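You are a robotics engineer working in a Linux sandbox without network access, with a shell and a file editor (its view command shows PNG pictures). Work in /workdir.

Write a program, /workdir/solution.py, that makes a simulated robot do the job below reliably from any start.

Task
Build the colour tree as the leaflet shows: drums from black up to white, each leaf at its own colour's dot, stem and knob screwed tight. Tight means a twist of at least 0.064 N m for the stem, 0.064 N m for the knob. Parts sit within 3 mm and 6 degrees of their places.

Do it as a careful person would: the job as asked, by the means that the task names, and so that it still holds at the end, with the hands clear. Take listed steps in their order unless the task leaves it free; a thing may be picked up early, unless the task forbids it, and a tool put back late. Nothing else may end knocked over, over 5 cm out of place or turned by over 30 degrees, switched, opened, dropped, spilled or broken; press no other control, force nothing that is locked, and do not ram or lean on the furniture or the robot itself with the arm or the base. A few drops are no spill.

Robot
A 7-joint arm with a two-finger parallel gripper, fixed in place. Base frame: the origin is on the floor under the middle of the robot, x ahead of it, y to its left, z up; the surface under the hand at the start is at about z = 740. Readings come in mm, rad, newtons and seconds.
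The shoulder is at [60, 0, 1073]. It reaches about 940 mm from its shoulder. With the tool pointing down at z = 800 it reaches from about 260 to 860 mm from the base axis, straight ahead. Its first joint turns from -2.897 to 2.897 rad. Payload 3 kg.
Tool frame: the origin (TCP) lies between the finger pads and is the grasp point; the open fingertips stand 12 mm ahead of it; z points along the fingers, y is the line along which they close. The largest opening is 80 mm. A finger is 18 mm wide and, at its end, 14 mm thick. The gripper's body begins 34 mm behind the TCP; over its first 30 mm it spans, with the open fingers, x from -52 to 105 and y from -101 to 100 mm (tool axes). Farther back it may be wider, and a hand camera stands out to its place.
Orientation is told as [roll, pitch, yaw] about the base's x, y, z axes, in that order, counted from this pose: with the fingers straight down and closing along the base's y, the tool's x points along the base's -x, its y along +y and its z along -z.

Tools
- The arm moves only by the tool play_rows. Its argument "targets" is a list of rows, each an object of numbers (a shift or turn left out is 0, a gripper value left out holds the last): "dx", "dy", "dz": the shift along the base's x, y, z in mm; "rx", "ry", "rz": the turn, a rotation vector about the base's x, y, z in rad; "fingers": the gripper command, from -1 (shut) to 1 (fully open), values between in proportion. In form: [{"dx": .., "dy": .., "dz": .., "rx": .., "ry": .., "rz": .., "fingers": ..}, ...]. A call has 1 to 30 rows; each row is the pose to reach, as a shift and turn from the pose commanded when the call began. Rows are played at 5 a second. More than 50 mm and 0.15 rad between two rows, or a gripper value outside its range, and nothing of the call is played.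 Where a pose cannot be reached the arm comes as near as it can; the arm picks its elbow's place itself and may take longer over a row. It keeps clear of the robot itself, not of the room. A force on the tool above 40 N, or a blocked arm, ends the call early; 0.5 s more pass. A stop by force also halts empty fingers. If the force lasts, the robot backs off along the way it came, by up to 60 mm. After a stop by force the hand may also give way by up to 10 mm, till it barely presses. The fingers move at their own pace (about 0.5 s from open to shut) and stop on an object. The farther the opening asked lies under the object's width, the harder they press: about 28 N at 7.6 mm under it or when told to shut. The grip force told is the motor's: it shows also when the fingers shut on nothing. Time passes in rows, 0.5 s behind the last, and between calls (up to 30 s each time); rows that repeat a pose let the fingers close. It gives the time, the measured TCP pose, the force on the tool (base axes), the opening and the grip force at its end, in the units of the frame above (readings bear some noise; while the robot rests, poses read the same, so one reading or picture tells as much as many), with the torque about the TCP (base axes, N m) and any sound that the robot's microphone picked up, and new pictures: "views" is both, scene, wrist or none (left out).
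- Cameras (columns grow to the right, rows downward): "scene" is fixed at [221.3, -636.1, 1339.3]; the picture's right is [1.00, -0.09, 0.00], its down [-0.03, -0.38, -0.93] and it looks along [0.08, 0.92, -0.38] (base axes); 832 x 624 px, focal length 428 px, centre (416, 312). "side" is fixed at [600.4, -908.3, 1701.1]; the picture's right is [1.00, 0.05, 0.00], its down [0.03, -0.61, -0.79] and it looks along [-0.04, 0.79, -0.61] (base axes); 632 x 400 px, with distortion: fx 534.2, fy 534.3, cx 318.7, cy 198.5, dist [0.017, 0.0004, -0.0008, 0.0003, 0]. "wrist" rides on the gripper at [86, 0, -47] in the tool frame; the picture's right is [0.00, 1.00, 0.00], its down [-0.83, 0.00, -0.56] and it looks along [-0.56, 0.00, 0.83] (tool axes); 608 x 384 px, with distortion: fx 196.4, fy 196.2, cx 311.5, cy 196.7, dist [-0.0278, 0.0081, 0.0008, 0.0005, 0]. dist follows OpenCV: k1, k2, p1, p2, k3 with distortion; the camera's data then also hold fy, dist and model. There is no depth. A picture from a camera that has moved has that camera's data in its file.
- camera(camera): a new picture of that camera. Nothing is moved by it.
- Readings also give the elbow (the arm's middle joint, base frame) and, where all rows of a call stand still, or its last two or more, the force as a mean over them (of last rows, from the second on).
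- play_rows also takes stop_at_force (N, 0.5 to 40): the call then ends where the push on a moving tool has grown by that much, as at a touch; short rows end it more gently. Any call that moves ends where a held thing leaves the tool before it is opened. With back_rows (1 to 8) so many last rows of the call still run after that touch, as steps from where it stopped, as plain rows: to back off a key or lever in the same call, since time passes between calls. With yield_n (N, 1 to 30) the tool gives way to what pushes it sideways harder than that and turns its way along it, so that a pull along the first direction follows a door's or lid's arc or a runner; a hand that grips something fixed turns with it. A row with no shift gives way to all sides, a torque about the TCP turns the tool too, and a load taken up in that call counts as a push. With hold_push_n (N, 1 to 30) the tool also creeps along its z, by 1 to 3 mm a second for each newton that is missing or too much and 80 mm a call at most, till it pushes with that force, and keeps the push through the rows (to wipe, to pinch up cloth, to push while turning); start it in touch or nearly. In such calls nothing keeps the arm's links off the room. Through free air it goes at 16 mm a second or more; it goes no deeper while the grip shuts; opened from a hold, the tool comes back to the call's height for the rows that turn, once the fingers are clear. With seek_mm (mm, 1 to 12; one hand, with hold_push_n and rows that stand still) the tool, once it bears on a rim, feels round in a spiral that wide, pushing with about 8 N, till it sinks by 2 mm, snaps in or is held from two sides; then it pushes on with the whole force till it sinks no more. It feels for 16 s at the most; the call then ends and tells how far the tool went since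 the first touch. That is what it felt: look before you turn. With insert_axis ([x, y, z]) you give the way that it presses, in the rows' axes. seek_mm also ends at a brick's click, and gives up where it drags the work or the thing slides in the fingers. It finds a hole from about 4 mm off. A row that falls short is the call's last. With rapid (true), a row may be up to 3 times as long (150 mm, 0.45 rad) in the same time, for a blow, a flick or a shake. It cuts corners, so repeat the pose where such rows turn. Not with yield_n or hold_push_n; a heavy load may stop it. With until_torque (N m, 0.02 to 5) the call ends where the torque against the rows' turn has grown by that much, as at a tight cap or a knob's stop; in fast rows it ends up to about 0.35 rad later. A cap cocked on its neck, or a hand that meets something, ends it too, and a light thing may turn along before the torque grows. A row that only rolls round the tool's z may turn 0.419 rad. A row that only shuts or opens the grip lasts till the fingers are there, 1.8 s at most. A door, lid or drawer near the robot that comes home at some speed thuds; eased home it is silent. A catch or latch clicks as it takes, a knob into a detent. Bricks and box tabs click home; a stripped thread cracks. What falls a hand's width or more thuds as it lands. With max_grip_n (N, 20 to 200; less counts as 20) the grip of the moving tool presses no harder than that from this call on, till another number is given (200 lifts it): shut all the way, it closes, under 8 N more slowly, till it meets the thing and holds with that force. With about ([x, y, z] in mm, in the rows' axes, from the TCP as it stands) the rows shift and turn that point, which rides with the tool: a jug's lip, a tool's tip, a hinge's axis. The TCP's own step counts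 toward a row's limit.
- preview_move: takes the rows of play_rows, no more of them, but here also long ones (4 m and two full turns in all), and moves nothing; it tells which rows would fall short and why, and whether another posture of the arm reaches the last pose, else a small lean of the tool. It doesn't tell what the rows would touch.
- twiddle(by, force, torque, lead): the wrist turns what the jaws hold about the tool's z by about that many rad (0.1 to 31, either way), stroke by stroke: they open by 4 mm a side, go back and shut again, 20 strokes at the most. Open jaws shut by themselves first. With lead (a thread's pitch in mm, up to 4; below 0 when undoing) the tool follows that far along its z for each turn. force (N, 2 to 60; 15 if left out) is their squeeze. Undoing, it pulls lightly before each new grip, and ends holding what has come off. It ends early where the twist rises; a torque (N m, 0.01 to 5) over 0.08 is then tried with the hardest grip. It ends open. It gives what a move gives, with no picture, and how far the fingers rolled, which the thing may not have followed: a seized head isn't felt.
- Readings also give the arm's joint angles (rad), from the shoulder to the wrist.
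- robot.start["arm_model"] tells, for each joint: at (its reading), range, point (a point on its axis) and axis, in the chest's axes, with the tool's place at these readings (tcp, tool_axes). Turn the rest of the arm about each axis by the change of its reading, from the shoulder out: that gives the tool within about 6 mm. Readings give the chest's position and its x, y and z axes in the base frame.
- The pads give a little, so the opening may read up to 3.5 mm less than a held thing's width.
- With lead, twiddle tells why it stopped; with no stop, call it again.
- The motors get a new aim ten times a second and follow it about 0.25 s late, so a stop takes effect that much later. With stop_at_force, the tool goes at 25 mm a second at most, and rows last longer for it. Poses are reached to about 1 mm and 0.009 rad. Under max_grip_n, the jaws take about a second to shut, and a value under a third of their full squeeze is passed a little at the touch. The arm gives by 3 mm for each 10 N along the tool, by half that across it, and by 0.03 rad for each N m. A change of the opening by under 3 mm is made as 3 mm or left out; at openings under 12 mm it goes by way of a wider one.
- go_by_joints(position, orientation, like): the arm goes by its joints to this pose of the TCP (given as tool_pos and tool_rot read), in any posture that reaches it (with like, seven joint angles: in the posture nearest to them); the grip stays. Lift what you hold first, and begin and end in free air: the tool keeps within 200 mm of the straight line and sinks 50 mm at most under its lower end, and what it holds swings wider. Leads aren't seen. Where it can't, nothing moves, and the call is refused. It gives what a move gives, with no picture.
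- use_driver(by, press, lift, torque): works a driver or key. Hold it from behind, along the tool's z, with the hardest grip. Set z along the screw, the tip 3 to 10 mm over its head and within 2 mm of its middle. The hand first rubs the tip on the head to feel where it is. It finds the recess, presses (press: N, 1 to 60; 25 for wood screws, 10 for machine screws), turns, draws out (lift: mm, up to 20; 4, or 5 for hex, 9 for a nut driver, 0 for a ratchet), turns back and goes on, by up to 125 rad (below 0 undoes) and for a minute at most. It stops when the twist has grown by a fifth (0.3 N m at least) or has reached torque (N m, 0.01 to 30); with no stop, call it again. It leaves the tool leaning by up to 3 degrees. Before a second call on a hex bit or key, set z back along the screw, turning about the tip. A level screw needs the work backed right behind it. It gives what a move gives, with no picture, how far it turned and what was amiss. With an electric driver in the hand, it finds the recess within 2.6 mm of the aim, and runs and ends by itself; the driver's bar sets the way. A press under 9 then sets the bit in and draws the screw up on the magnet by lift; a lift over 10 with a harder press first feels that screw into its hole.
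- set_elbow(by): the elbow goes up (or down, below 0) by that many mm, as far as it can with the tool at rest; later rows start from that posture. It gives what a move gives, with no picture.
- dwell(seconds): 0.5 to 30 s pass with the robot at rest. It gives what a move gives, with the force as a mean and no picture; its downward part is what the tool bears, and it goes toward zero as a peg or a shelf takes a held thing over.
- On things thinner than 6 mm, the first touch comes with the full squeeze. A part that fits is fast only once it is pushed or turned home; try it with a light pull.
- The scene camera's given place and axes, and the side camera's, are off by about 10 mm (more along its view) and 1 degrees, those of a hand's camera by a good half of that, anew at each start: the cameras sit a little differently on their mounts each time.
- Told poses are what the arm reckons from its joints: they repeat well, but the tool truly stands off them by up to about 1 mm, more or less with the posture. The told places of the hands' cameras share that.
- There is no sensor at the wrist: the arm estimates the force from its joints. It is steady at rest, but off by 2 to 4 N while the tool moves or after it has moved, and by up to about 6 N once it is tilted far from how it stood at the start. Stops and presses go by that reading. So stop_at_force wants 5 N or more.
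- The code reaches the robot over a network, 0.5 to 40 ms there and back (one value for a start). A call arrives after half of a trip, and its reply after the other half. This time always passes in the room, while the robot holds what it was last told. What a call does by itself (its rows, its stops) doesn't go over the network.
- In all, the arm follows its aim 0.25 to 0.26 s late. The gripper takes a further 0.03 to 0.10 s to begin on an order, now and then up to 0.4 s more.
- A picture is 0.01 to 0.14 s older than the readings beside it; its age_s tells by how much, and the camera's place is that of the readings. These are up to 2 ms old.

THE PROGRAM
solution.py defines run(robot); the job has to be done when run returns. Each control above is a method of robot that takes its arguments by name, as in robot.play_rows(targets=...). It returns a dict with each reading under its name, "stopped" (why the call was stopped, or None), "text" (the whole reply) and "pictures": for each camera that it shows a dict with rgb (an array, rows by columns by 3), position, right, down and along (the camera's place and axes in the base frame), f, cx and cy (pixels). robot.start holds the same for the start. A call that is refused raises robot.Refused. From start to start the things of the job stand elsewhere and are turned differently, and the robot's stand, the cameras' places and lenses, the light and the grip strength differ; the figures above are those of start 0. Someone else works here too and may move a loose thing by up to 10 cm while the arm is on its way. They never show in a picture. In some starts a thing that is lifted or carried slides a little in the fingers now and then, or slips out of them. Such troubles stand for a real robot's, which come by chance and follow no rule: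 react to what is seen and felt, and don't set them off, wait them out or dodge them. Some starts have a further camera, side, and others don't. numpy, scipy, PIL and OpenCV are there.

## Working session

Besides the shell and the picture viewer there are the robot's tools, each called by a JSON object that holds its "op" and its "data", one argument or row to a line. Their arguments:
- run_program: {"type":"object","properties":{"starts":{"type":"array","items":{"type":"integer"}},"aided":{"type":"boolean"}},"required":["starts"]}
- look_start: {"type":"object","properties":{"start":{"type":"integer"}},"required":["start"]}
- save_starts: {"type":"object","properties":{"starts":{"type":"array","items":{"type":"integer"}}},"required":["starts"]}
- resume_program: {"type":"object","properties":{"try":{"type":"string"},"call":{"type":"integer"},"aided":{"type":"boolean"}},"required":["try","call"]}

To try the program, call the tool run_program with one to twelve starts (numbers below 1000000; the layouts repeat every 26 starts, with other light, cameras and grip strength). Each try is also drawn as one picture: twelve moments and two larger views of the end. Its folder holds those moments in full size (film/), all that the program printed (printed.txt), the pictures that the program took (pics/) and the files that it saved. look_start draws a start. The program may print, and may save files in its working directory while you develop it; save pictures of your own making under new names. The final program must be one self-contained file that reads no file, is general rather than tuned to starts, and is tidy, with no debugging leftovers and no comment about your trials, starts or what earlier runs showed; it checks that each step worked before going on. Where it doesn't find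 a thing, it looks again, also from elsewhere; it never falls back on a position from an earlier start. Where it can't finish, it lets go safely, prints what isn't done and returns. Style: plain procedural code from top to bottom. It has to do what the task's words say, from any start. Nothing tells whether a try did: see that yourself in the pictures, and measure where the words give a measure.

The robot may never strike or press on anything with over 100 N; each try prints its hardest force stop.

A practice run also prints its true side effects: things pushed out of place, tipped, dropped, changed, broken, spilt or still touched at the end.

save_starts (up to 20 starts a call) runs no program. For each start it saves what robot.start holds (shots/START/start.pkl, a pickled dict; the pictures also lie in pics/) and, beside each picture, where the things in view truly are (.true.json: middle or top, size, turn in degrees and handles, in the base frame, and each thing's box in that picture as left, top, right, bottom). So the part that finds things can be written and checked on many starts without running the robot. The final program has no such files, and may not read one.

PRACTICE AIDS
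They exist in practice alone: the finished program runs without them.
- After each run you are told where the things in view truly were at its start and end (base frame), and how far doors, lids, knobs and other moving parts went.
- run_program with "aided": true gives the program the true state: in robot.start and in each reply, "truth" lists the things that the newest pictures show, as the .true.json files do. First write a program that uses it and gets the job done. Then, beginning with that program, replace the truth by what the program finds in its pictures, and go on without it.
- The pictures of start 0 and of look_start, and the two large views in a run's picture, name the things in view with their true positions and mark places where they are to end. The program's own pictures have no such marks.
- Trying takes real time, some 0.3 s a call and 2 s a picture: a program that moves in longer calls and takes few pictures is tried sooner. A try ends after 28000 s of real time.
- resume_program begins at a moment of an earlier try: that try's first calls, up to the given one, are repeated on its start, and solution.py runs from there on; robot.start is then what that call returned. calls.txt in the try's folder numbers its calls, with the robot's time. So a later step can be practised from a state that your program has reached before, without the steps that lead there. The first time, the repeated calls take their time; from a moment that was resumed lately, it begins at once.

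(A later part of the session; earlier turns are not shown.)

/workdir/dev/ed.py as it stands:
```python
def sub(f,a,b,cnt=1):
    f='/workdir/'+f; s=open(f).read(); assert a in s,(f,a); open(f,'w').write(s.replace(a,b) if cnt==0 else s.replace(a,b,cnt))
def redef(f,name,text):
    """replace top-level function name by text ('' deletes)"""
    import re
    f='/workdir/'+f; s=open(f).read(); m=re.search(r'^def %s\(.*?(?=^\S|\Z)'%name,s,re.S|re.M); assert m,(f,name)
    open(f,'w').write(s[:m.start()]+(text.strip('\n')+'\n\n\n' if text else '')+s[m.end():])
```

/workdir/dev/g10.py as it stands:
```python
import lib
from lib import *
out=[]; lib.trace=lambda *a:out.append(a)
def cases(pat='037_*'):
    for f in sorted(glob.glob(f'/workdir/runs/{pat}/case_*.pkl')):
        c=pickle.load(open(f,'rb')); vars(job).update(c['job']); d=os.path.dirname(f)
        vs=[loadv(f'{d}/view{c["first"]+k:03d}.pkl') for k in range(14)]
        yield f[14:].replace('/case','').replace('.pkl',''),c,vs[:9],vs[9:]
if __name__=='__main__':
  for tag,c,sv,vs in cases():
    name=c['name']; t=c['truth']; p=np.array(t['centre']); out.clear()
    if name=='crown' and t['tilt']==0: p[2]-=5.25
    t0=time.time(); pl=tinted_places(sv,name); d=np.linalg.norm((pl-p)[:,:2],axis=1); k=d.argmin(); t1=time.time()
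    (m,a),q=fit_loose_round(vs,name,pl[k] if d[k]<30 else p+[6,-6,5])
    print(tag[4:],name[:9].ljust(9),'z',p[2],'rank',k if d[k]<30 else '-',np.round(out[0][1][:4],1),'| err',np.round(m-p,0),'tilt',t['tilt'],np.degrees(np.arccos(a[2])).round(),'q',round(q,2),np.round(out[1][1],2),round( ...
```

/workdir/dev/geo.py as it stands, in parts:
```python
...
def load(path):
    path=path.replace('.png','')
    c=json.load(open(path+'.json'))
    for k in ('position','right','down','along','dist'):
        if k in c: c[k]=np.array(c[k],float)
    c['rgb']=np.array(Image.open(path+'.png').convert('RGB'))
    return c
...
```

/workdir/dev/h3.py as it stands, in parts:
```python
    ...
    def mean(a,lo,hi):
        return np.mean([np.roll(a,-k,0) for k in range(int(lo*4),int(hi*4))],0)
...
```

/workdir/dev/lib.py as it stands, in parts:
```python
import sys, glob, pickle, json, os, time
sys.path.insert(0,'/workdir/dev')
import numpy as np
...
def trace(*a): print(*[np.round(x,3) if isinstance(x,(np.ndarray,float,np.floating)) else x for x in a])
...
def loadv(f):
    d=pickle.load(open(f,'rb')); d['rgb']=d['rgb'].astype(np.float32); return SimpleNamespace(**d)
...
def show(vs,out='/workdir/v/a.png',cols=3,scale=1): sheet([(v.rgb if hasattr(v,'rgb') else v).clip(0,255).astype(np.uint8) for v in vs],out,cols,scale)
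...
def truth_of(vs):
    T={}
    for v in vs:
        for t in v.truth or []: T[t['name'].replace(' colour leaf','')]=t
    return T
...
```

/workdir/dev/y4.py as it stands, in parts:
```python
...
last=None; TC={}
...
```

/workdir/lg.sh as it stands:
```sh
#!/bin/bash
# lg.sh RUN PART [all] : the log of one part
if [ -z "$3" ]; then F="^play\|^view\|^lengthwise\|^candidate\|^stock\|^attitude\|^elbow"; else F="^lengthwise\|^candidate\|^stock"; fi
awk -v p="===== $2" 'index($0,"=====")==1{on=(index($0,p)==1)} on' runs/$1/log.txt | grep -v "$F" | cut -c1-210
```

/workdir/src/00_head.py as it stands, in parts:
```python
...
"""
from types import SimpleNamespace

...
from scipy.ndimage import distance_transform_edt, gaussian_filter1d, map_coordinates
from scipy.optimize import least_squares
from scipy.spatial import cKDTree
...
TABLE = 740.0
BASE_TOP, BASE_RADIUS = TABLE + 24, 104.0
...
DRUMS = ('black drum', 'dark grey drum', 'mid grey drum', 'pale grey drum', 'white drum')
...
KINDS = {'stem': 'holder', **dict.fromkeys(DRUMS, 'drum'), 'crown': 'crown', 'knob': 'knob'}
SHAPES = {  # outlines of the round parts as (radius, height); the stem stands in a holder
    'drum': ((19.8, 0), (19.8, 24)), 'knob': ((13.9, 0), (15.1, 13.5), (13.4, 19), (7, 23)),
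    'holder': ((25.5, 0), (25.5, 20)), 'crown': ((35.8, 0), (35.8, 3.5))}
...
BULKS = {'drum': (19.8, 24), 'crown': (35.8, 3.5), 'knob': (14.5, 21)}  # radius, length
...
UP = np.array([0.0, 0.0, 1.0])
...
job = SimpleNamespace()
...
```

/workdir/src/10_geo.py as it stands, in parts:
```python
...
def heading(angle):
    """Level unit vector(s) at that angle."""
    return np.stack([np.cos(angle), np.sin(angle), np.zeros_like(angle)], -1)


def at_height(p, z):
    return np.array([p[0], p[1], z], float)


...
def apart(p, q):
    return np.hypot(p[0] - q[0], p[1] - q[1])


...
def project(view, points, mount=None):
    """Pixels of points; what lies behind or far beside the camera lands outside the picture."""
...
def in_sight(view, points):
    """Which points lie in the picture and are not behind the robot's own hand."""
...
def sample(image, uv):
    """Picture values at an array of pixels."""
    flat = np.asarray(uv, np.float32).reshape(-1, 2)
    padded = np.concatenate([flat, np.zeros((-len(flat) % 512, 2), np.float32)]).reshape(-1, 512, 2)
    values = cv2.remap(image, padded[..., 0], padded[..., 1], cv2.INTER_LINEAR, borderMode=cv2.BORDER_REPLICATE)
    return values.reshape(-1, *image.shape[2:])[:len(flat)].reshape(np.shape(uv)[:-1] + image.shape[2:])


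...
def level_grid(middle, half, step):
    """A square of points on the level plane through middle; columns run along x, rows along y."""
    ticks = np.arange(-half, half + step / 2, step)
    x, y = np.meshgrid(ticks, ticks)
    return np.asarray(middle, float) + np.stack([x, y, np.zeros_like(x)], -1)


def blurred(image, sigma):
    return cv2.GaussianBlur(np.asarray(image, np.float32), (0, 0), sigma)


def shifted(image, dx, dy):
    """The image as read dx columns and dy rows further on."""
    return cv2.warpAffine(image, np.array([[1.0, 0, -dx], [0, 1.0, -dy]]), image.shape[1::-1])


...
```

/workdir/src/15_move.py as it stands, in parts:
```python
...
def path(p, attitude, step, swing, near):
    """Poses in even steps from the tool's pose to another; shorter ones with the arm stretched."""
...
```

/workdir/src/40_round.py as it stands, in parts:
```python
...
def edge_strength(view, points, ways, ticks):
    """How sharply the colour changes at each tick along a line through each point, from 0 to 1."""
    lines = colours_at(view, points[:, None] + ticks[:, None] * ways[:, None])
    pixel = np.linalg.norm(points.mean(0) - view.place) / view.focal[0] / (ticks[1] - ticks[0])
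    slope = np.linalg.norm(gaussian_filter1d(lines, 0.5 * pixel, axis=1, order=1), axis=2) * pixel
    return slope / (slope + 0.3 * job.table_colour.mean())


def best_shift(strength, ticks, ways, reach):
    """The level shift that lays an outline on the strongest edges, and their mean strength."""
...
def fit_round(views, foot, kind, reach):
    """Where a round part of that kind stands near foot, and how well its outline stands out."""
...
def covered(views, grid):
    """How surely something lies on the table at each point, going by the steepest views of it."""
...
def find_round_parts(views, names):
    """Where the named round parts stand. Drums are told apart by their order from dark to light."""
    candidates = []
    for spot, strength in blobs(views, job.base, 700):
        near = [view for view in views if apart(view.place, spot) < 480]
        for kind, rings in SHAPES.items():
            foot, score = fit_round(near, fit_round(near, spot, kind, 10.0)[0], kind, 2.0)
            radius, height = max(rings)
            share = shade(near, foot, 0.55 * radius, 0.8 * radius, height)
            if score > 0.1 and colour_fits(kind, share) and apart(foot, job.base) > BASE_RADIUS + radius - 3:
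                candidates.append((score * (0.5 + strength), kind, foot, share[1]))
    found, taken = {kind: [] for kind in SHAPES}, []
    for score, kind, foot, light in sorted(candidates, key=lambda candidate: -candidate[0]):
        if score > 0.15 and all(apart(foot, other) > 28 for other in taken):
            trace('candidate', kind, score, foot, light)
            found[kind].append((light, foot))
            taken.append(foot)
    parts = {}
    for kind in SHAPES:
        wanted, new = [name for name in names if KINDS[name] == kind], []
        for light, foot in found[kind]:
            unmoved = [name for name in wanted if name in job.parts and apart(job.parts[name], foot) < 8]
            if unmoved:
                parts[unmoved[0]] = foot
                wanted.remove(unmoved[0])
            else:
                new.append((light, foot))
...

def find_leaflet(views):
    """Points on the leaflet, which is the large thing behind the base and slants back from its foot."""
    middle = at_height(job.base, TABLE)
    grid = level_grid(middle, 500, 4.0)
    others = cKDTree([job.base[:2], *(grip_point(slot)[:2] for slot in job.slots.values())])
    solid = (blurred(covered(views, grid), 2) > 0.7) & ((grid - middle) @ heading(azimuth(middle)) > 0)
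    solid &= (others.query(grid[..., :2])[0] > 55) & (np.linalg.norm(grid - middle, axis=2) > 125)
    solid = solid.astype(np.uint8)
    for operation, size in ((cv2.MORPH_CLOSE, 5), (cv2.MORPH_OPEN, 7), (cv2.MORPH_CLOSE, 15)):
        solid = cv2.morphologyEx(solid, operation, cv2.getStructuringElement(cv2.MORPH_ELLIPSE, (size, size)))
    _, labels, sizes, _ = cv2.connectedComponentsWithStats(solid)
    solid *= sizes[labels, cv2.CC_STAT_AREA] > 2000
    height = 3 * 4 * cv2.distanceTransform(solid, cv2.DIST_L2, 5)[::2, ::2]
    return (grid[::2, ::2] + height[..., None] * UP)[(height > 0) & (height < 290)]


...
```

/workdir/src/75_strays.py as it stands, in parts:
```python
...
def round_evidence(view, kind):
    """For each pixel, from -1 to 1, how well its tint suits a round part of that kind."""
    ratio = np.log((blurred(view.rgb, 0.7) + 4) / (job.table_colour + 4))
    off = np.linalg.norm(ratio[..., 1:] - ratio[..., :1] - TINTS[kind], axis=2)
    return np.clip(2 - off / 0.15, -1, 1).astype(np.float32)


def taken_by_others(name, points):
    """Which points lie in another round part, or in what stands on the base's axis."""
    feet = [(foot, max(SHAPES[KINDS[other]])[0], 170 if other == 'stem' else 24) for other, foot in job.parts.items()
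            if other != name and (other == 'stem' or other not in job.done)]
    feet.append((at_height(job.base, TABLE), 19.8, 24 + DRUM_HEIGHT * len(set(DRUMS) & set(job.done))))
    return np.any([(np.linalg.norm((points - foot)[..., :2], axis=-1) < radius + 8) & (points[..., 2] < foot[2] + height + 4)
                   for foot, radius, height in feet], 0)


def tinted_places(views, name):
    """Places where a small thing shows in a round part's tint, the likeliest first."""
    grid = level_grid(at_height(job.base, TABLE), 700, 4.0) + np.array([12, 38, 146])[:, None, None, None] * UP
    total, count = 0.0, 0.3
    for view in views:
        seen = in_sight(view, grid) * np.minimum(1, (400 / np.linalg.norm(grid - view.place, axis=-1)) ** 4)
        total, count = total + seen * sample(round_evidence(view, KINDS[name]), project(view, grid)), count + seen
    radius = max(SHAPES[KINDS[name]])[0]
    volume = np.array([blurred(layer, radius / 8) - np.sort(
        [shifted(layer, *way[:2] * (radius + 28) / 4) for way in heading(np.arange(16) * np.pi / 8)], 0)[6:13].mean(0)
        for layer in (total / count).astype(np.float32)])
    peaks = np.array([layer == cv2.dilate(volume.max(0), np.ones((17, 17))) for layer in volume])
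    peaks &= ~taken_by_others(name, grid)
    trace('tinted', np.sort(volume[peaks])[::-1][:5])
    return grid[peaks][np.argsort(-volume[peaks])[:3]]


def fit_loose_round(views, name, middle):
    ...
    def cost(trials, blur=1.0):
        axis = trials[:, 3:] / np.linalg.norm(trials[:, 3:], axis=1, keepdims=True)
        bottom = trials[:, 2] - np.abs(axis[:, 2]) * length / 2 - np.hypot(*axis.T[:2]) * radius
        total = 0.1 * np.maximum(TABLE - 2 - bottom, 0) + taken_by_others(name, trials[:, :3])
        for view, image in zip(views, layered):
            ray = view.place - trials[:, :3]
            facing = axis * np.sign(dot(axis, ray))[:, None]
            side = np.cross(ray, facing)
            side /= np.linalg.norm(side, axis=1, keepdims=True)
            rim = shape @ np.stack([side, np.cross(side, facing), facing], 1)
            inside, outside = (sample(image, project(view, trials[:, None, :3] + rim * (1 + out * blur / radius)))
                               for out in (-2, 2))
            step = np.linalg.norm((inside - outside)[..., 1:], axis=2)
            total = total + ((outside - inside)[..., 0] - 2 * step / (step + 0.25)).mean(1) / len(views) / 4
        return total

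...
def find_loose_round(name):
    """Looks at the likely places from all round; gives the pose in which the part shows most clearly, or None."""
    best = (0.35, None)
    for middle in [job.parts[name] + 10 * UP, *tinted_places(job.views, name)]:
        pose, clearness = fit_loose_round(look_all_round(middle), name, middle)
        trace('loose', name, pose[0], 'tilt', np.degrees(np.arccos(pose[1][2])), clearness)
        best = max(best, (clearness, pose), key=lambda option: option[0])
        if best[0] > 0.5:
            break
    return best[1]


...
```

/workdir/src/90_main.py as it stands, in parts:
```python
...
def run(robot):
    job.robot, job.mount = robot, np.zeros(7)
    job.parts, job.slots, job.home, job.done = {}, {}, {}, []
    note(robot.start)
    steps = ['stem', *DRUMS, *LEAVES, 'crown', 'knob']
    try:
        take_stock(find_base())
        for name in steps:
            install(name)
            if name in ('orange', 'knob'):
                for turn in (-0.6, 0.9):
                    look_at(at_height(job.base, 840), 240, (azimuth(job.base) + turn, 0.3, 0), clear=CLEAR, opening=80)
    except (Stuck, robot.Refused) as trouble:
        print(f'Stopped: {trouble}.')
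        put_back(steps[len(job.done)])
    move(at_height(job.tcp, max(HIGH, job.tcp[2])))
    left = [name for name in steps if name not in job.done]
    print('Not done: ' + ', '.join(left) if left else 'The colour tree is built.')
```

{"op": "run_program", "data": {
  "starts": [21,18,20,22,23,24],
  "aided": true
}}

```text
start 21: the program ran to its end; ended at 2729 s after 920 calls; force stops 1, the hardest at 40 N; side effects: none; picture: runs/038_start21/film.png
truly, at the start (base frame, mm): red colour leaf middle [703.0, 232.0, 813.0], turned -102.0 degrees; orange colour leaf middle [385.0, 607.0, 813.0], turned -100.0 degrees; yellow colour leaf middle [777.0, 216.0, 813.0], turned -102.0 degrees; lime colour leaf middle [497.0, 587.0, 813.0], turned -100.0 degrees; green colour leaf middle [348.0, 614.0, 813.0], turned -100.0 degrees; teal colour leaf middle [742.0, 232.0, 813.0], turned -102.0 degrees; light blue colour leaf middle [460.0, 594.0, 813.0], turned -100.0 degrees; dark blue colour leaf middle [815.0, 208.0, 813.0], turned -102.0 degrees; purple colour leaf middle [666.0, 240.0, 813.0], turned -102.0 degrees; pink colour leaf middle [423.0, 600.0, 813.0], turned -100.0 degrees; black drum middle [605.0, 42.0, 752.0], turned -111.0 degrees; dark grey drum middle [267.0, 487.0, 752.0], turned -6.0 degrees; mid grey drum middle [166.0, 534.0, 752.0], turned -28.0 degrees; pale grey drum middle [514.0, 172.0, 752.0], turned 9.0 degrees; white drum middle [296.0, 414.0, 752.0], turned 137.0 degrees; crown disc middle [926.0, 100.0, 747.0], turned 123.0 degrees
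truly, at the end (base frame, mm): red colour leaf middle [706.0, 228.0, 813.0], turned -102.0 degrees; orange colour leaf middle [385.0, 607.0, 813.0], turned -100.0 degrees; yellow colour leaf middle [780.0, 212.0, 813.0], turned -102.0 degrees; lime colour leaf middle [497.0, 587.0, 813.0], turned -100.0 degrees; green colour leaf middle [350.0, 618.0, 813.0], turned -100.0 degrees; teal colour leaf middle [744.0, 228.0, 813.0], turned -102.0 degrees; light blue colour leaf middle [460.0, 594.0, 813.0], turned -100.0 degrees; dark blue colour leaf middle [814.0, 189.0, 813.0], turned -102.0 degrees; purple colour leaf middle [669.0, 237.0, 813.0], turned -102.0 degrees; pink colour leaf middle [423.0, 601.0, 813.0], turned -100.0 degrees; black drum middle [517.0, 382.0, 776.0], turned -119.0 degrees; dark grey drum middle [518.0, 382.0, 800.0], turned 137.0 degrees; mid grey drum middle [485.0, 407.0, 783.0], turned 42.0 degrees; pale grey drum middle [514.0, 172.0, 752.0], turned 9.0 degrees; white drum middle [296.0, 414.0, 752.0], turned 137.0 degrees; crown disc middle [926.0, 100.0, 747.0], turned 123.0 degrees
slid 0
stem ok
black drum ok
dark grey drum ok
mid grey drum FAILED the mid grey drum could not be stood up

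start 18: the program ran to its end; ended at 1470 s after 655 calls; force stops 1, the hardest at 40 N; side effects: none; picture: runs/038_start18/film.png
truly, at the start (base frame, mm): red colour leaf middle [734.0, 78.0, 813.0], turned -141.0 degrees; orange colour leaf middle [451.0, 506.0, 813.0], turned -139.0 degrees; yellow colour leaf middle [782.0, 20.0, 813.0], turned -141.0 degrees; lime colour leaf middle [526.0, 420.0, 813.0], turned -139.0 degrees; green colour leaf middle [426.0, 534.0, 813.0], turned -139.0 degrees; teal colour leaf middle [765.0, 54.0, 813.0], turned -141.0 degrees; light blue colour leaf middle [501.0, 449.0, 813.0], turned -139.0 degrees; dark blue colour leaf middle [807.0, -10.0, 813.0], turned -141.0 degrees; purple colour leaf middle [710.0, 108.0, 813.0], turned -141.0 degrees; pink colour leaf middle [476.0, 477.0, 813.0], turned -139.0 degrees; black drum middle [634.0, -22.0, 752.0], turned -178.0 degrees; dark grey drum middle [437.0, 184.0, 752.0], turned 38.0 degrees; mid grey drum middle [352.0, 388.0, 752.0], turned -153.0 degrees; pale grey drum middle [557.0, 20.0, 752.0], turned 19.0 degrees; white drum middle [426.0, 331.0, 752.0], turned -78.0 degrees; crown disc middle [719.0, -106.0, 747.0], turned 27.0 degrees
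truly, at the end (base frame, mm): red colour leaf middle [734.0, 78.0, 813.0], turned -141.0 degrees; orange colour leaf middle [451.0, 506.0, 813.0], turned -139.0 degrees; yellow colour leaf middle [782.0, 20.0, 813.0], turned -141.0 degrees; lime colour leaf middle [526.0, 420.0, 813.0], turned -139.0 degrees; green colour leaf middle [426.0, 534.0, 813.0], turned -139.0 degrees; teal colour leaf middle [765.0, 54.0, 813.0], turned -141.0 degrees; light blue colour leaf middle [501.0, 449.0, 813.0], turned -139.0 degrees; dark blue colour leaf middle [807.0, -10.0, 813.0], turned -141.0 degrees; purple colour leaf middle [710.0, 108.0, 813.0], turned -141.0 degrees; pink colour leaf middle [476.0, 477.0, 813.0], turned -139.0 degrees; black drum middle [593.0, 240.0, 848.0], turned 154.0 degrees; dark grey drum middle [594.0, 241.0, 800.0], turned 17.0 degrees; mid grey drum middle [594.0, 240.0, 824.0], turned 30.0 degrees; pale grey drum middle [594.0, 240.0, 776.0], turned 71.0 degrees; white drum middle [594.0, 240.0, 872.0], turned -46.0 degrees; crown disc middle [719.0, -106.0, 747.0], turned 27.0 degrees
slid 15
stem ok
black drum ok
dark grey drum ok
mid grey drum ok
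pale grey drum ok
white drum ok

start 20: the program ran to its end; ended at 1257 s after 575 calls; force stops 2, the hardest at 40 N; side effects: none; picture: runs/038_start20/film.png
truly, at the start (base frame, mm): red colour leaf middle [833.0, 143.0, 813.0], turned -126.0 degrees; orange colour leaf middle [485.0, 470.0, 813.0], turned -167.0 degrees; yellow colour leaf middle [894.0, 98.0, 813.0], turned -126.0 degrees; lime colour leaf middle [511.0, 359.0, 813.0], turned -167.0 degrees; green colour leaf middle [477.0, 507.0, 813.0], turned -167.0 degrees; teal colour leaf middle [869.0, 127.0, 813.0], turned -126.0 degrees; light blue colour leaf middle [502.0, 396.0, 813.0], turned -167.0 degrees; dark blue colour leaf middle [925.0, 76.0, 813.0], turned -126.0 degrees; purple colour leaf middle [802.0, 165.0, 813.0], turned -126.0 degrees; pink colour leaf middle [494.0, 433.0, 813.0], turned -167.0 degrees; black drum middle [720.0, 24.0, 752.0], turned -7.0 degrees; dark grey drum middle [515.0, 82.0, 752.0], turned 115.0 degrees; mid grey drum middle [342.0, 374.0, 752.0], turned 33.0 degrees; pale grey drum middle [611.0, 4.0, 752.0], turned 62.0 degrees; white drum middle [457.0, 269.0, 752.0], turned -97.0 degrees; crown disc middle [829.0, -80.0, 747.0], turned -147.0 degrees
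truly, at the end (base frame, mm): red colour leaf middle [833.0, 143.0, 813.0], turned -126.0 degrees; orange colour leaf middle [484.0, 471.0, 813.0], turned -168.0 degrees; yellow colour leaf middle [894.0, 98.0, 813.0], turned -126.0 degrees; lime colour leaf middle [508.0, 361.0, 813.0], turned -168.0 degrees; green colour leaf middle [476.0, 508.0, 813.0], turned -168.0 degrees; teal colour leaf middle [869.0, 127.0, 813.0], turned -126.0 degrees; light blue colour leaf middle [501.0, 397.0, 813.0], turned -168.0 degrees; dark blue colour leaf middle [925.0, 76.0, 813.0], turned -126.0 degrees; purple colour leaf middle [802.0, 165.0, 813.0], turned -126.0 degrees; pink colour leaf middle [493.0, 434.0, 813.0], turned -168.0 degrees; black drum middle [628.0, 210.0, 776.0], turned 35.0 degrees; dark grey drum middle [628.0, 211.0, 800.0], turned 116.0 degrees; mid grey drum middle [627.0, 210.0, 824.0], turned -28.0 degrees; pale grey drum middle [628.0, 211.0, 848.0], turned 78.0 degrees; white drum middle [627.0, 211.0, 872.0], turned -96.0 degrees; crown disc middle [829.0, -80.0, 747.0], turned -147.0 degrees
slid 19
stem ok
black drum ok
dark grey drum ok
mid grey drum ok
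pale grey drum ok
white drum ok

start 22: the program ran to its end; ended at 1621 s after 719 calls; force stops 0; side effects: none; picture: runs/038_start22/film.png
truly, at the start (base frame, mm): red colour leaf middle [674.0, 231.0, 813.0], turned -106.0 degrees; orange colour leaf middle [329.0, 562.0, 813.0], turned -141.0 degrees; yellow colour leaf middle [747.0, 209.0, 813.0], turned -106.0 degrees; lime colour leaf middle [400.0, 473.0, 813.0], turned -141.0 degrees; green colour leaf middle [306.0, 591.0, 813.0], turned -141.0 degrees; teal colour leaf middle [713.0, 228.0, 813.0], turned -106.0 degrees; light blue colour leaf middle [377.0, 502.0, 813.0], turned -141.0 degrees; dark blue colour leaf middle [784.0, 198.0, 813.0], turned -106.0 degrees; purple colour leaf middle [638.0, 241.0, 813.0], turned -106.0 degrees; pink colour leaf middle [353.0, 532.0, 813.0], turned -141.0 degrees; black drum middle [622.0, 54.0, 752.0], turned 26.0 degrees; dark grey drum middle [313.0, 440.0, 752.0], turned -41.0 degrees; mid grey drum middle [248.0, 412.0, 752.0], turned 32.0 degrees; pale grey drum middle [527.0, 181.0, 752.0], turned -149.0 degrees; white drum middle [172.0, 446.0, 752.0], turned -72.0 degrees; crown disc middle [743.0, -65.0, 747.0], turned -164.0 degrees
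truly, at the end (base frame, mm): red colour leaf middle [674.0, 231.0, 813.0], turned -106.0 degrees; orange colour leaf middle [329.0, 562.0, 813.0], turned -141.0 degrees; yellow colour leaf middle [747.0, 209.0, 813.0], turned -106.0 degrees; lime colour leaf middle [400.0, 473.0, 813.0], turned -141.0 degrees; green colour leaf middle [306.0, 591.0, 813.0], turned -141.0 degrees; teal colour leaf middle [713.0, 228.0, 813.0], turned -106.0 degrees; light blue colour leaf middle [377.0, 502.0, 813.0], turned -141.0 degrees; dark blue colour leaf middle [784.0, 198.0, 813.0], turned -106.0 degrees; purple colour leaf middle [638.0, 241.0, 813.0], turned -106.0 degrees; pink colour leaf middle [353.0, 532.0, 813.0], turned -141.0 degrees; black drum middle [487.0, 346.0, 776.0], turned 133.0 degrees; dark grey drum middle [487.0, 346.0, 800.0], turned -76.0 degrees; mid grey drum middle [487.0, 347.0, 872.0], turned -71.0 degrees; pale grey drum middle [487.0, 346.0, 848.0], turned 178.0 degrees; white drum middle [487.0, 346.0, 824.0], turned -150.0 degrees; crown disc middle [743.0, -65.0, 747.0], turned -164.0 degrees
slid 15
stem ok
black drum ok
dark grey drum ok
mid grey drum ok
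pale grey drum ok
white drum ok

start 23: the program ran to its end; ended at 1197 s after 425 calls; force stops 0; side effects: none; picture: runs/038_start23/film.png
truly, at the start (base frame, mm): red colour leaf middle [800.0, 225.0, 813.0], turned -115.0 degrees; orange colour leaf middle [422.0, 583.0, 813.0], turned -119.0 degrees; yellow colour leaf middle [869.0, 193.0, 813.0], turned -115.0 degrees; lime colour leaf middle [521.0, 527.0, 813.0], turned -119.0 degrees; green colour leaf middle [389.0, 602.0, 813.0], turned -119.0 degrees; teal colour leaf middle [838.0, 217.0, 813.0], turned -115.0 degrees; light blue colour leaf middle [488.0, 546.0, 813.0], turned -119.0 degrees; dark blue colour leaf middle [903.0, 177.0, 813.0], turned -115.0 degrees; purple colour leaf middle [765.0, 241.0, 813.0], turned -115.0 degrees; pink colour leaf middle [455.0, 565.0, 813.0], turned -119.0 degrees; black drum middle [696.0, 23.0, 752.0], turned -147.0 degrees; dark grey drum middle [380.0, 265.0, 752.0], turned 45.0 degrees; mid grey drum middle [329.0, 422.0, 752.0], turned -158.0 degrees; pale grey drum middle [622.0, 85.0, 752.0], turned 81.0 degrees; white drum middle [252.0, 456.0, 752.0], turned 40.0 degrees; crown disc middle [755.0, -47.0, 747.0], turned 15.0 degrees
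truly, at the end (base frame, mm): red colour leaf middle [800.0, 225.0, 813.0], turned -115.0 degrees; orange colour leaf middle [422.0, 583.0, 813.0], turned -119.0 degrees; yellow colour leaf middle [869.0, 193.0, 813.0], turned -115.0 degrees; lime colour leaf middle [521.0, 527.0, 813.0], turned -119.0 degrees; green colour leaf middle [389.0, 602.0, 813.0], turned -119.0 degrees; teal colour leaf middle [838.0, 217.0, 813.0], turned -115.0 degrees; light blue colour leaf middle [488.0, 546.0, 813.0], turned -119.0 degrees; dark blue colour leaf middle [903.0, 177.0, 813.0], turned -115.0 degrees; purple colour leaf middle [765.0, 241.0, 813.0], turned -115.0 degrees; pink colour leaf middle [455.0, 565.0, 813.0], turned -119.0 degrees; black drum middle [594.0, 311.0, 776.0], turned 121.0 degrees; dark grey drum middle [351.0, 399.0, 759.0], turned 165.0 degrees; mid grey drum middle [315.0, 427.0, 752.0], turned -173.0 degrees; pale grey drum middle [622.0, 85.0, 752.0], turned 81.0 degrees; white drum middle [252.0, 456.0, 752.0], turned 40.0 degrees; crown disc middle [755.0, -47.0, 747.0], turned 15.0 degrees
slid 15
stem ok
black drum ok
dark grey drum FAILED the dark grey drum lies where the hand cannot get at it

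start 24: the program ran to its end; ended at 1524 s after 670 calls; force stops 0; side effects: none; picture: runs/038_start24/film.png
truly, at the start (base frame, mm): red colour leaf middle [831.0, 118.0, 813.0], turned -117.0 degrees; orange colour leaf middle [505.0, 492.0, 813.0], turned -135.0 degrees; yellow colour leaf middle [898.0, 84.0, 813.0], turned -117.0 degrees; lime colour leaf middle [586.0, 411.0, 813.0], turned -135.0 degrees; green colour leaf middle [478.0, 519.0, 813.0], turned -135.0 degrees; teal colour leaf middle [868.0, 109.0, 813.0], turned -117.0 degrees; light blue colour leaf middle [559.0, 438.0, 813.0], turned -135.0 degrees; dark blue colour leaf middle [932.0, 66.0, 813.0], turned -117.0 degrees; purple colour leaf middle [797.0, 136.0, 813.0], turned -117.0 degrees; pink colour leaf middle [532.0, 465.0, 813.0], turned -135.0 degrees; black drum middle [629.0, 42.0, 752.0], turned 69.0 degrees; dark grey drum middle [427.0, 253.0, 752.0], turned 5.0 degrees; mid grey drum middle [274.0, 357.0, 752.0], turned -97.0 degrees; pale grey drum middle [713.0, 5.0, 752.0], turned 85.0 degrees; white drum middle [418.0, 356.0, 752.0], turned 60.0 degrees; crown disc middle [875.0, -130.0, 747.0], turned 146.0 degrees
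truly, at the end (base frame, mm): red colour leaf middle [832.0, 119.0, 813.0], turned -117.0 degrees; orange colour leaf middle [505.0, 492.0, 813.0], turned -135.0 degrees; yellow colour leaf middle [900.0, 84.0, 813.0], turned -117.0 degrees; lime colour leaf middle [586.0, 411.0, 813.0], turned -135.0 degrees; green colour leaf middle [478.0, 519.0, 813.0], turned -135.0 degrees; teal colour leaf middle [870.0, 109.0, 813.0], turned -117.0 degrees; light blue colour leaf middle [560.0, 439.0, 813.0], turned -135.0 degrees; dark blue colour leaf middle [934.0, 66.0, 813.0], turned -117.0 degrees; purple colour leaf middle [799.0, 137.0, 813.0], turned -117.0 degrees; pink colour leaf middle [532.0, 465.0, 813.0], turned -135.0 degrees; black drum middle [664.0, 240.0, 776.0], turned 130.0 degrees; dark grey drum middle [665.0, 240.0, 800.0], turned -9.0 degrees; mid grey drum middle [665.0, 240.0, 824.0], turned -81.0 degrees; pale grey drum middle [664.0, 240.0, 848.0], turned 159.0 degrees; white drum middle [665.0, 240.0, 872.0], turned -2.0 degrees; crown disc middle [875.0, -130.0, 747.0], turned 146.0 degrees
slid 19
stem ok
black drum ok
dark grey drum ok
mid grey drum ok
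pale grey drum ok
white drum ok
```

```bash
cd /workdir; cat > rr.sh <<'EOF'
#!/bin/bash
# rr.sh RUN PART : recovery log of a round part
./lg.sh $1 "$2" all | awk '/^true/{t=$0; next} /^DROP|^loose|^gripped|^tinted|^held|^placed|^slid/{print; if($1=="loose")print "     " t} /^attitude/{print} /limit at|force on the tool passed|40 N/{if($0~/40/)print}' | sed 's/  */ /g' | cut -c1-150
EOF
chmod +x rr.sh; ./rr.sh 038_start18 black | head -30; ./rr.sh 038_start22 mid | head -30;  awk '/===== black/,/===== dark/' runs/038_start18/log.txt | grep "^candidate drum\|^tinted"
```

```text
attitude [0.354 0. 0. ] 30.0 97.377
held black drum [ 0.459 0. 14.499] 39.4
DROP black drum 2 [527.7 228.4 965. ]
attitude [0.355 0. 0. ] 30.0 97.375
tinted [1.531 0.816 0.796 0.743 0.705]
loose black drum [555.599 21.105 768.011] tilt 4.969 0.538
 true black drum [542.0, 239.0, 776.0] [ 152.3 -134.7 299.4] tilt 0 yaw -179.0 [764.0, 788.0]
attitude [-0.088 0. 0. ] 12.114 85.535
gripped [-0.241 -0.636 0.4 ] 38.6
attitude [1.118 0.087 0. ] 30.0 77.976
tinted [1.599 1.509 0.8 0.799 0.768]
loose black drum [354.34 260.855 753.91 ] tilt 2.007 0.721
 true black drum [542.0, 239.0, 776.0] [-214.1 143.4 298.5] tilt 0 yaw -179.0 [764.0, 788.0]
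attitude [1.118 0. 0. ] 28.504 63.452
held black drum [-0.075 -0. 15.198] 39.3
attitude [0.816 0. 0. ] 30.0 121.761
slid black drum 0.202
placed black drum [-0.7 -0.2 0. ] 0.424 54
attitude [1.535 0. 0. ] 23.106 74.609
held mid grey drum [ 0.456 0. 15.201] 39.6
DROP mid grey drum 2 [542.3 377.4 965.5]
attitude [1.537 0. 0. ] 23.117 74.589
tinted [1.525 1.053 0.993 0.922 0.909]
loose mid grey drum [170.889 446.525 768.018] tilt 18.338 0.502
 true mid grey drum [543.0, 377.0, 776.0] [-361.5 124.4 297.8] tilt 0 yaw 30.0 [764.0, 788.0]
attitude [2.376 0. 0. ] 11.818 79.326
gripped [ 0.021 -0.347 0.134] 38.1
attitude [ 0.514 -0.32 0. ] 20.704 73.653
tinted [1.676 1.513 1.058 0.999 0.937]
loose mid grey drum [609.339 67.006 753.266] tilt 2.991 0.838
 true mid grey drum [543.0, 377.0, 776.0] [218.7 -69.1 299.4] tilt 0 yaw 30.0 [764.0, 788.0]
attitude [0.514 0. 0. ] 30.0 93.207
held mid grey drum [ 0.39 -0. 14.901] 38.5
attitude [1.075 0. 0. ] 30.0 116.682
slid mid grey drum 0.199
placed mid grey drum [-0.5 -1.1 0. ] 0.542 97
candidate drum 0.74 [424.947 331.191 740.   ] 1.785
candidate drum 0.646 [556.747  20.591 740.   ] 1.337
candidate drum 0.53 [436.647 183.691 740.   ] 0.529
candidate drum 0.523 [351.447 387.691 740.   ] 0.989
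tinted [1.531 0.816 0.796 0.743 0.705]
candidate drum 0.739 [424.947 331.191 740.   ] 1.809
candidate drum 0.673 [354.247 260.691 740.   ] 1.374
candidate drum 0.54 [436.447 183.791 740.   ] 0.533
candidate drum 0.511 [351.347 387.591 740.   ] 1.001
tinted [1.599 1.509 0.8   0.799 0.768]
```

```bash
cd /workdir; ./rr.sh 038_start21 mid | head -24; ./rr.sh 038_start23 dark; for r in 21 18 20; do grep -n "passed its limit\|above 40\|force on the tool" runs/038_start$r/log.txt | grep -v "changed by as much" | cut -c1-200 | head -3; done; cat runs/038_start20/calls.txt | head -5
```

```text
attitude [1.765 0. 0. ] 30.0 91.516
held mid grey drum [ 0.312 0. 15. ] 39.5
DROP mid grey drum 1 [503.4 395. 939.9]
attitude [1.766 0. 0. ] 30.0 91.516
tinted [1.006 1.005 0.964 0.942 0.92 ]
loose mid grey drum [171.273 606.677 801.452] tilt 37.082 0.241
 true mid grey drum [485.0, 407.0, 783.0] [-431.6 -16. 293.3] tilt 90 yaw 42.0 [758.0, 808.0]
loose mid grey drum [807.602 233.318 871.086] tilt 73.211 0.398
 true mid grey drum [485.0, 407.0, 783.0] [ 153.9 -257.4 290.2] tilt 90 yaw 42.0 [758.0, 808.0]
loose mid grey drum [755.959 474.605 824.994] tilt 71.771 0.347
 true mid grey drum [485.0, 407.0, 783.0] [ 7.6 -181.2 291.9] tilt 90 yaw 42.0 [758.0, 808.0]
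loose mid grey drum [-24.682 411.308 872.371] tilt 29.432 0.234
 true mid grey drum [485.0, 407.0, 783.0] [-558.2 43.6 289.6] tilt 90 yaw 42.0 [758.0, 808.0]
attitude [ 1.481 -0.09 0. ] 4.235 3.456
gripped [ 0.198 0.482 20.914] 52.1
tinted [1.015 0.992 0.965 0.926 0.883]
loose mid grey drum [803.157 232.053 766.616] tilt 74.011 0.339
 true mid grey drum [485.0, 407.0, 783.0] [ 146.1 -249.4 291.7] tilt 90 yaw 42.0 [758.0, 808.0]
loose mid grey drum [755.979 475.316 823.873] tilt 80.146 0.358
 true mid grey drum [485.0, 407.0, 783.0] [ 6.5 -182.9 291.2] tilt 90 yaw 42.0 [758.0, 808.0]
loose mid grey drum [814.685 229.37 853.45 ] tilt 20.228 0.387
 true mid grey drum [485.0, 407.0, 783.0] [ 153.3 -255.3 292.6] tilt 90 yaw 42.0 [758.0, 808.0]
loose mid grey drum [525.448 751.486 757.656] tilt 10.402 0.335
 true mid grey drum [485.0, 407.0, 783.0] [-250.3 -157.5 291.5] tilt 90 yaw 42.0 [758.0, 808.0]
attitude [1.085 0. 0. ] 30.0 67.478
held dark grey drum [-0.001 -0. 14.8 ] 39.5
DROP dark grey drum 1 [585.6 320.2 940.2]
attitude [1.083 0. 0. ] 30.0 67.502
tinted [0.847 0.823 0.794 0.75 0.747]
loose dark grey drum [325.26 216.561 760.401] tilt 73.722 0.237
 true dark grey drum [351.0, 399.0, 759.0] [ 39.2 45.9 316.5] tilt 90 yaw 165.0 [732.0, 786.0]
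loose dark grey drum [888.013 193.577 884.8 ] tilt 67.382 0.406
 true dark grey drum [351.0, 399.0, 759.0] [ 196.8 -413.2 317.7] tilt 90 yaw 165.0 [732.0, 786.0]
loose dark grey drum [716.418 558.274 756.118] tilt 13.061 0.318
 true dark grey drum [351.0, 399.0, 759.0] [ -1.9 -276.4 315.6] tilt 90 yaw 165.0 [732.0, 786.0]
loose dark grey drum [240.954 328.321 887.814] tilt 44.639 0.253
 true dark grey drum [351.0, 399.0, 759.0] [-124.3 189.7 316.5] tilt 90 yaw 165.0 [732.0, 786.0]
attitude [2.717 0.54 0. ] 12.669 8.381
gripped [ 0.287 -0.377 0.3 ] 0.0
tinted [0.883 0.819 0.795 0.755 0.746]
loose dark grey drum [845.094 204.708 808.039] tilt 23.366 0.345
 true dark grey drum [351.0, 399.0, 759.0] [ 191.4 -412.5 313.9] tilt 90 yaw 165.0 [732.0, 786.0]
loose dark grey drum [889.919 195.38 884.187] tilt 70.317 0.401
 true dark grey drum [351.0, 399.0, 759.0] [ 197. -414. 316.4] tilt 90 yaw 165.0 [732.0, 786.0]
loose dark grey drum [716.457 558.182 756.786] tilt 12.413 0.332
 true dark grey drum [351.0, 399.0, 759.0] [ -3. -276.7 316. ] tilt 90 yaw 165.0 [732.0, 786.0]
loose dark grey drum [241.859 325.866 885.606] tilt 53.842 0.255
 true dark grey drum [351.0, 399.0, 759.0] [-126.5 190.6 315. ] tilt 90 yaw 165.0 [732.0, 786.0]
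attitude [-0.554 -0.63 0. ] -17.499 5.676
367:play [268.4 486.6 829.8] [ 1.539  0.948 -0.021] err [ 1.   1.6 54.8] F [-0.5, 0.9, -0.6] 39.2 stopped in row 5: the force on the tool passed its limit at  t 529.2 q3 0.182
363:play [437.6 182.9 779.7] [ 0.843  0.948 -0.003] err [ 0.3 -1.   4.7] F [-0.5, 0.4, -2.4] 39.3 stopped in row 7: the force on the tool passed its limit at  t 524.0 q3 -0.051
503:play [516.6  79.8 780.1] [0.567 0.933 0.012] err [ 2.5 -1.8  5.1] F [-2.1, -0.6, 3.1] 39.2 stopped in row 7: the force on the tool passed its limit at  t 696.2 q3 -0.068
918:play [457.5 266.8 850.7] [ 0.974  0.923 -0.011] err [ 0.6  1.8 75.7] F [-1.4, -1.0, 2.4] 39.4 stopped in row 5: the force on the tool passed its limit at  t 1128.3 q3 0.136
1 1.0 s play_rows
2 2.3 s play_rows
3 3.4 s play_rows
4 9.3 s play_rows
5 10.6 s go_by_joints
```

```bash
cd /workdir; cat > /tmp/e.py <<'EOF'
import sys; sys.path.insert(0,'/workdir/dev')
from ed import *
f='src/75_strays.py'
redef(f,'taken_by_others','''def taken_by_others(name, points):
    """Which points lie over another round part or over the base's axis."""
    others = [(foot, max(SHAPES[KINDS[other]])[0]) for other, foot in job.parts.items()
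              if other != name and (other == 'stem' or other not in job.done)]
    others.append((job.base, 19.8 if DRUMS[0] in job.done else 5.5))
    return np.any([np.linalg.norm((points - foot)[..., :2], axis=-1) < radius + 7 for foot, radius in others], 0)
''')
redef(f,'tinted_places','''def tinted_places(views, name):
    """Places where a small thing shows in a round part's tint, the likeliest first."""
    grid = level_grid(at_height(job.base, TABLE), 700, 4.0) + np.array([12, 38, 146])[:, None, None, None] * UP
    total, count = 0.0, 0.3
    for view in views:
        seen = in_sight(view, grid) * np.minimum(1, (400 / np.linalg.norm(grid - view.place, axis=-1)) ** 4)
        total, count = total + seen * sample(round_evidence(view, KINDS[name]), project(view, grid)), count + seen
    radius, volume = BULKS[KINDS[name]][0], []
    for layer in np.where(taken_by_others(name, grid[0]), -0.8, total / count).astype(np.float32):
        around = [shifted(layer, *way[:2] * (radius + 28) / 4) for way in heading(np.arange(16) * np.pi / 8)]
        volume.append(blurred(layer, radius / 8) - np.sort(around, 0)[6:13].mean(0))
    volume = np.array(volume)
    peaks = volume == cv2.dilate(volume.max(0), np.ones((17, 17)))
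    trace('tinted', np.sort(volume[peaks])[::-1][:5])
    return grid[peaks][np.argsort(-volume[peaks])[:4]]
''')
sub(f,'''        total = 0.1 * np.maximum(TABLE - 2 - bottom, 0) + taken_by_others(name, trials[:, :3])
''','''        astray = taken_by_others(name, trials[:, :3]) | (np.linalg.norm(trials[:, :3] - middle, axis=1) > 50)
        total = astray + 0.1 * np.maximum(TABLE - 2 - bottom, 0)
''')
sub(f,'''    best = (0.35, None)
    for middle in [job.parts[name] + 10 * UP, *tinted_places(job.views, name)]:
''','''    best, last = (0.44, None), job.parts[name][None] + 10 * UP
    for middle in [*last[covered(job.views, last) > 0.4], *tinted_places(job.views, name)]:
''')
s=open('/workdir/src/40_round.py').read()
a=s.index("    parts = {}\n    for kind in SHAPES:"); b=s.index("def find_leaflet")
s=s[:a]+'''    return {name: foot for kind in SHAPES
            for name, foot in named(found[kind], [name for name in names if KINDS[name] == kind])}


def named(found, names):
    """Pairs names with places: at first by their order from dark to light, later by the shade and place they had."""
    if not job.lights.keys() >= set(names):
        if len(found) < len(names):
            return []
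        lights, feet = zip(*sorted(found[:len(names)], key=lambda part: part[0]))
        job.lights.update(zip(names, lights))
        return zip(names, feet)
    costs = np.zeros((len(names), len(found)))
    for (row, name), (column, (light, foot)) in product(enumerate(names), enumerate(found)):
        unlike = abs(np.log(light / job.lights[name])) if name in DRUMS else 0.0
        costs[row, column] = 0.02 * column + (apart(job.parts[name], foot) > 8) * (0.5 + 2 * unlike)
    return [(names[row], found[column][1]) for row, column in zip(*linear_sum_assignment(np.minimum(costs, 1.2)))
            if costs[row, column] < 1.2]


'''+s[b:]
s=s.replace('"""Where the named round parts stand. Drums are told apart by their order from dark to light."""','"""Where the named round parts stand."""')
open('/workdir/src/40_round.py','w').write(s)
sub('src/00_head.py','from types import','from itertools import product\nfrom types import')
sub('src/00_head.py','import least_squares','import least_squares, linear_sum_assignment')
sub('src/90_main.py',"job.parts, job.slots, job.home, job.done = {}, {}, {}, []","job.parts, job.lights, job.slots, job.home, job.done = {}, {}, {}, {}, []")
EOF
python3 /tmp/e.py; sed -i 's/job.parts, job.slots, job.home, job.done = {}, {}, {}, \[\]/job.parts, job.lights, job.slots, job.home, job.done = {}, {}, {}, {}, []/' dev/x3[478].py
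cat > dev/g11.py <<'EOF'
import lib
from lib import *
import g10,re
out=g10.out
def cases38():
    for d in sorted(glob.glob('/workdir/runs/038_*')):
        L=open(d+'/log.txt').read().split('\n')
        for i,l in enumerate(L):
            if l.startswith('DROP'):
                name=' '.join(l.split()[1:]).split(' drum')[0]+' drum'
                vars(job).update(pickle.load(open(f'{d}/state_{name}.pkl','rb')))
                j=next((k for k in range(i,len(L)) if L[k].startswith('tinted')),None)
                if j is None: continue
                n=[int(x.split()[1]) for x in L[i:j] if x.startswith('view')][-9:]
                vs=[loadv(f'{d}/view{k:03d}.pkl') for k in n]
                t=truth_of(vs).get(name)
                if t: yield d[18:],dict(name=name,truth=t),vs,None
import itertools
for tag,c,sv,vs in itertools.chain(cases38(),g10.cases()):
    name=c['name']; t=c['truth']; p=np.array(t['centre']); out.clear()
    pl=tinted_places(sv,name); d=np.linalg.norm((pl-p)[:,:2],axis=1); k=d.argmin()
    if k or d[k]>15 or out[0][1][0]<1.25: print(tag,name[:9].ljust(9),p,t['tilt'],'rank',k if d[k]<30 else '-',d[k].round(),np.round(out[0][1][:4],1))
EOF
cd dev; python3 g11.py
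```

```text
start18 dark grey [412. 165. 752.] 0 rank 1 2.0 [1.6 1.5 0.8 0.8]
start18 pale grey [594. 240. 776.] 0 rank - 37.0 [1.4 0.9 0.8 0.8]
start22 white dru [487. 346. 824.] 0 rank - 85.0 [1.6 1.  1.  0.9]
start23 dark grey [351. 399. 759.] 90 rank 0 8.0 [1.2 0.8 0.8 0.8]
start24 black dru [580.  20. 759.] 90 rank 0 7.0 [1.1 0.9 0.8 0.8]
037_start1_3 white dru [529. 518. 787.] 90 rank 0 5.0 [1.  0.9 0.8 0.8]
037_start1_4 crown     [511. 173. 747.] 0 rank - 199.0 [0.9 0.6 0.6 0.5]
037_start10_2 mid grey  [333. 347. 752.] 180 rank 0 11.0 [1.2 0.9 0.8 0.8]
037_start10_3 pale grey [427.   8. 752.] 0 rank 1 9.0 [0.9 0.9 0.8 0.8]
037_start10_5 crown     [501. 209. 771.] 0 rank 0 13.0 [0.8 0.8 0.7 0.7]
037_start12_0 black dru [559. 359. 783.] 90 rank 0 9.0 [1.2 0.9 0.8 0.8]
037_start12_5 crown     [566. 233. 752.] 154 rank 3 15.0 [0.7 0.7 0.6 0.6]
037_start14_4 crown     [805.  -2. 886.] 0 rank 1 3.0 [1.  1.  0.9 0.8]
037_start15_2 mid grey  [424. 516. 787.] 90 rank - 229.0 [1.  0.8 0.8 0.7]
037_start15_5 crown     [675. -52. 747.] 0 rank 0 9.0 [1.1 0.9 0.8 0.8]
037_start16_1 dark grey [390. 560. 787.] 90 rank 1 4.0 [0.9 0.8 0.8 0.7]
037_start16_5 crown     [566. 387. 783.] 21 rank - 238.0 [0.8 0.6 0.4 0.4]
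037_start19_4 white dru [565. 541. 787.] 90 rank - 269.0 [1.6 1.2 0.9 0.9]
037_start19_5 crown     [552. 321. 771.] 0 rank - 175.0 [0.9 0.9 0.7 0.7]
```

```bash
cd /workdir/dev; cat > g12.py <<'EOF'
import lib
from lib import *
lib.trace=lambda *a:None
def ring_score(view,z):
    ring=heading(np.arange(40)*np.pi/20); pts=at_height(job.base,z)+19.8*ring
    ticks=np.arange(-8,8,0.25); s=edge_strength(view,pts,ring,ticks)
    return best_shift(s,ticks,ring,1.6)[1]
for d in sorted(glob.glob('/workdir/runs/038_*')):
    for l in open(d+'/log.txt'):
        if l.startswith('placed') and 'drum' in l:
            name=l[7:].split(' [')[0]; n=int(l.split()[-1]); v=loadv(f'{d}/view{n:03d}.pkl'); vars(job).update(pickle.load(open(f'{d}/state_{name}.pkl','rb'))); job.base=v.base
            k=DRUMS.index(name)
            print(d[18:],k,[round(fit_round([v],at_height(job.base,BASE_TOP+24*j),'drum',2.4)[1],2) for j in (k,k+1)],[round(ring_score(v,BASE_TOP+24*(j+1)),2) for j in (k-1,k,k+1)])
EOF
python3 g12.py
```

```text
start18 0 [np.float64(0.42), np.float64(0.23)] [np.float64(0.4), np.float64(0.66), np.float64(0.27)]
start18 1 [np.float64(0.21), np.float64(0.02)] [np.float64(0.25), np.float64(0.28), np.float64(0.16)]
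start18 2 [np.float64(0.31), np.float64(0.13)] [np.float64(0.32), np.float64(0.55), np.float64(0.29)]
start18 3 [np.float64(0.15), np.float64(0.07)] [np.float64(0.24), np.float64(0.26), np.float64(0.17)]
start18 4 [np.float64(0.6), np.float64(0.2)] [np.float64(0.49), np.float64(0.76), np.float64(0.27)]
start20 0 [np.float64(0.15), np.float64(0.03)] [np.float64(0.16), np.float64(0.22), np.float64(0.11)]
start20 1 [np.float64(0.12), np.float64(0.08)] [np.float64(0.14), np.float64(0.27), np.float64(0.16)]
start20 2 [np.float64(0.39), np.float64(0.18)] [np.float64(0.33), np.float64(0.57), np.float64(0.24)]
start20 3 [np.float64(0.47), np.float64(0.18)] [np.float64(0.39), np.float64(0.65), np.float64(0.25)]
start20 4 [np.float64(0.57), np.float64(0.15)] [np.float64(0.45), np.float64(0.76), np.float64(0.25)]
start21 0 [np.float64(0.1), np.float64(0.01)] [np.float64(0.14), np.float64(0.16), np.float64(0.11)]
start21 1 [np.float64(0.09), np.float64(0.05)] [np.float64(0.17), np.float64(0.22), np.float64(0.14)]
start22 0 [np.float64(0.2), np.float64(0.1)] [np.float64(0.17), np.float64(0.26), np.float64(0.17)]
start22 1 [np.float64(0.14), np.float64(0.06)] [np.float64(0.19), np.float64(0.28), np.float64(0.14)]
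start22 2 [np.float64(0.54), np.float64(0.23)] [np.float64(0.42), np.float64(0.67), np.float64(0.25)]
start22 3 [np.float64(0.48), np.float64(0.09)] [np.float64(0.45), np.float64(0.64), np.float64(0.22)]
start22 4 [np.float64(0.39), np.float64(0.13)] [np.float64(0.34), np.float64(0.64), np.float64(0.26)]
start23 0 [np.float64(0.07), np.float64(0.03)] [np.float64(0.13), np.float64(0.16), np.float64(0.12)]
start24 0 [np.float64(0.13), np.float64(0.07)] [np.float64(0.18), np.float64(0.21), np.float64(0.14)]
start24 1 [np.float64(0.09), np.float64(0.05)] [np.float64(0.2), np.float64(0.25), np.float64(0.21)]
start24 2 [np.float64(0.32), np.float64(0.14)] [np.float64(0.34), np.float64(0.47), np.float64(0.26)]
start24 3 [np.float64(0.49), np.float64(0.14)] [np.float64(0.4), np.float64(0.66), np.float64(0.28)]
start24 4 [np.float64(0.6), np.float64(0.22)] [np.float64(0.46), np.float64(0.76), np.float64(0.32)]
```

```bash
cd /workdir/dev; cat > g13.py <<'EOF'
import lib
from lib import *
ims=[]
for d,ks in (('038_start21',(0,1)),('038_start24',(0,1,2,4))):
    d='/workdir/runs/'+d
    for l in open(d+'/log.txt'):
        if l.startswith('placed') and 'drum' in l:
            name=l[7:].split(' [')[0]; n=int(l.split()[-1]); v=loadv(f'{d}/view{n:03d}.pkl'); job.mount=v.mount
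            if DRUMS.index(name) in ks:
                u=project(v,at_height(v.base,BASE_TOP+24*DRUMS.index(name)+12)).astype(int)
                ims.append(cv2.resize(v.rgb[u[1]-75:u[1]+45,u[0]-60:u[0]+60],None,fx=3,fy=3,interpolation=cv2.INTER_CUBIC))
show(ims)
EOF
python3 g13.py
```

```text
(no output)
```

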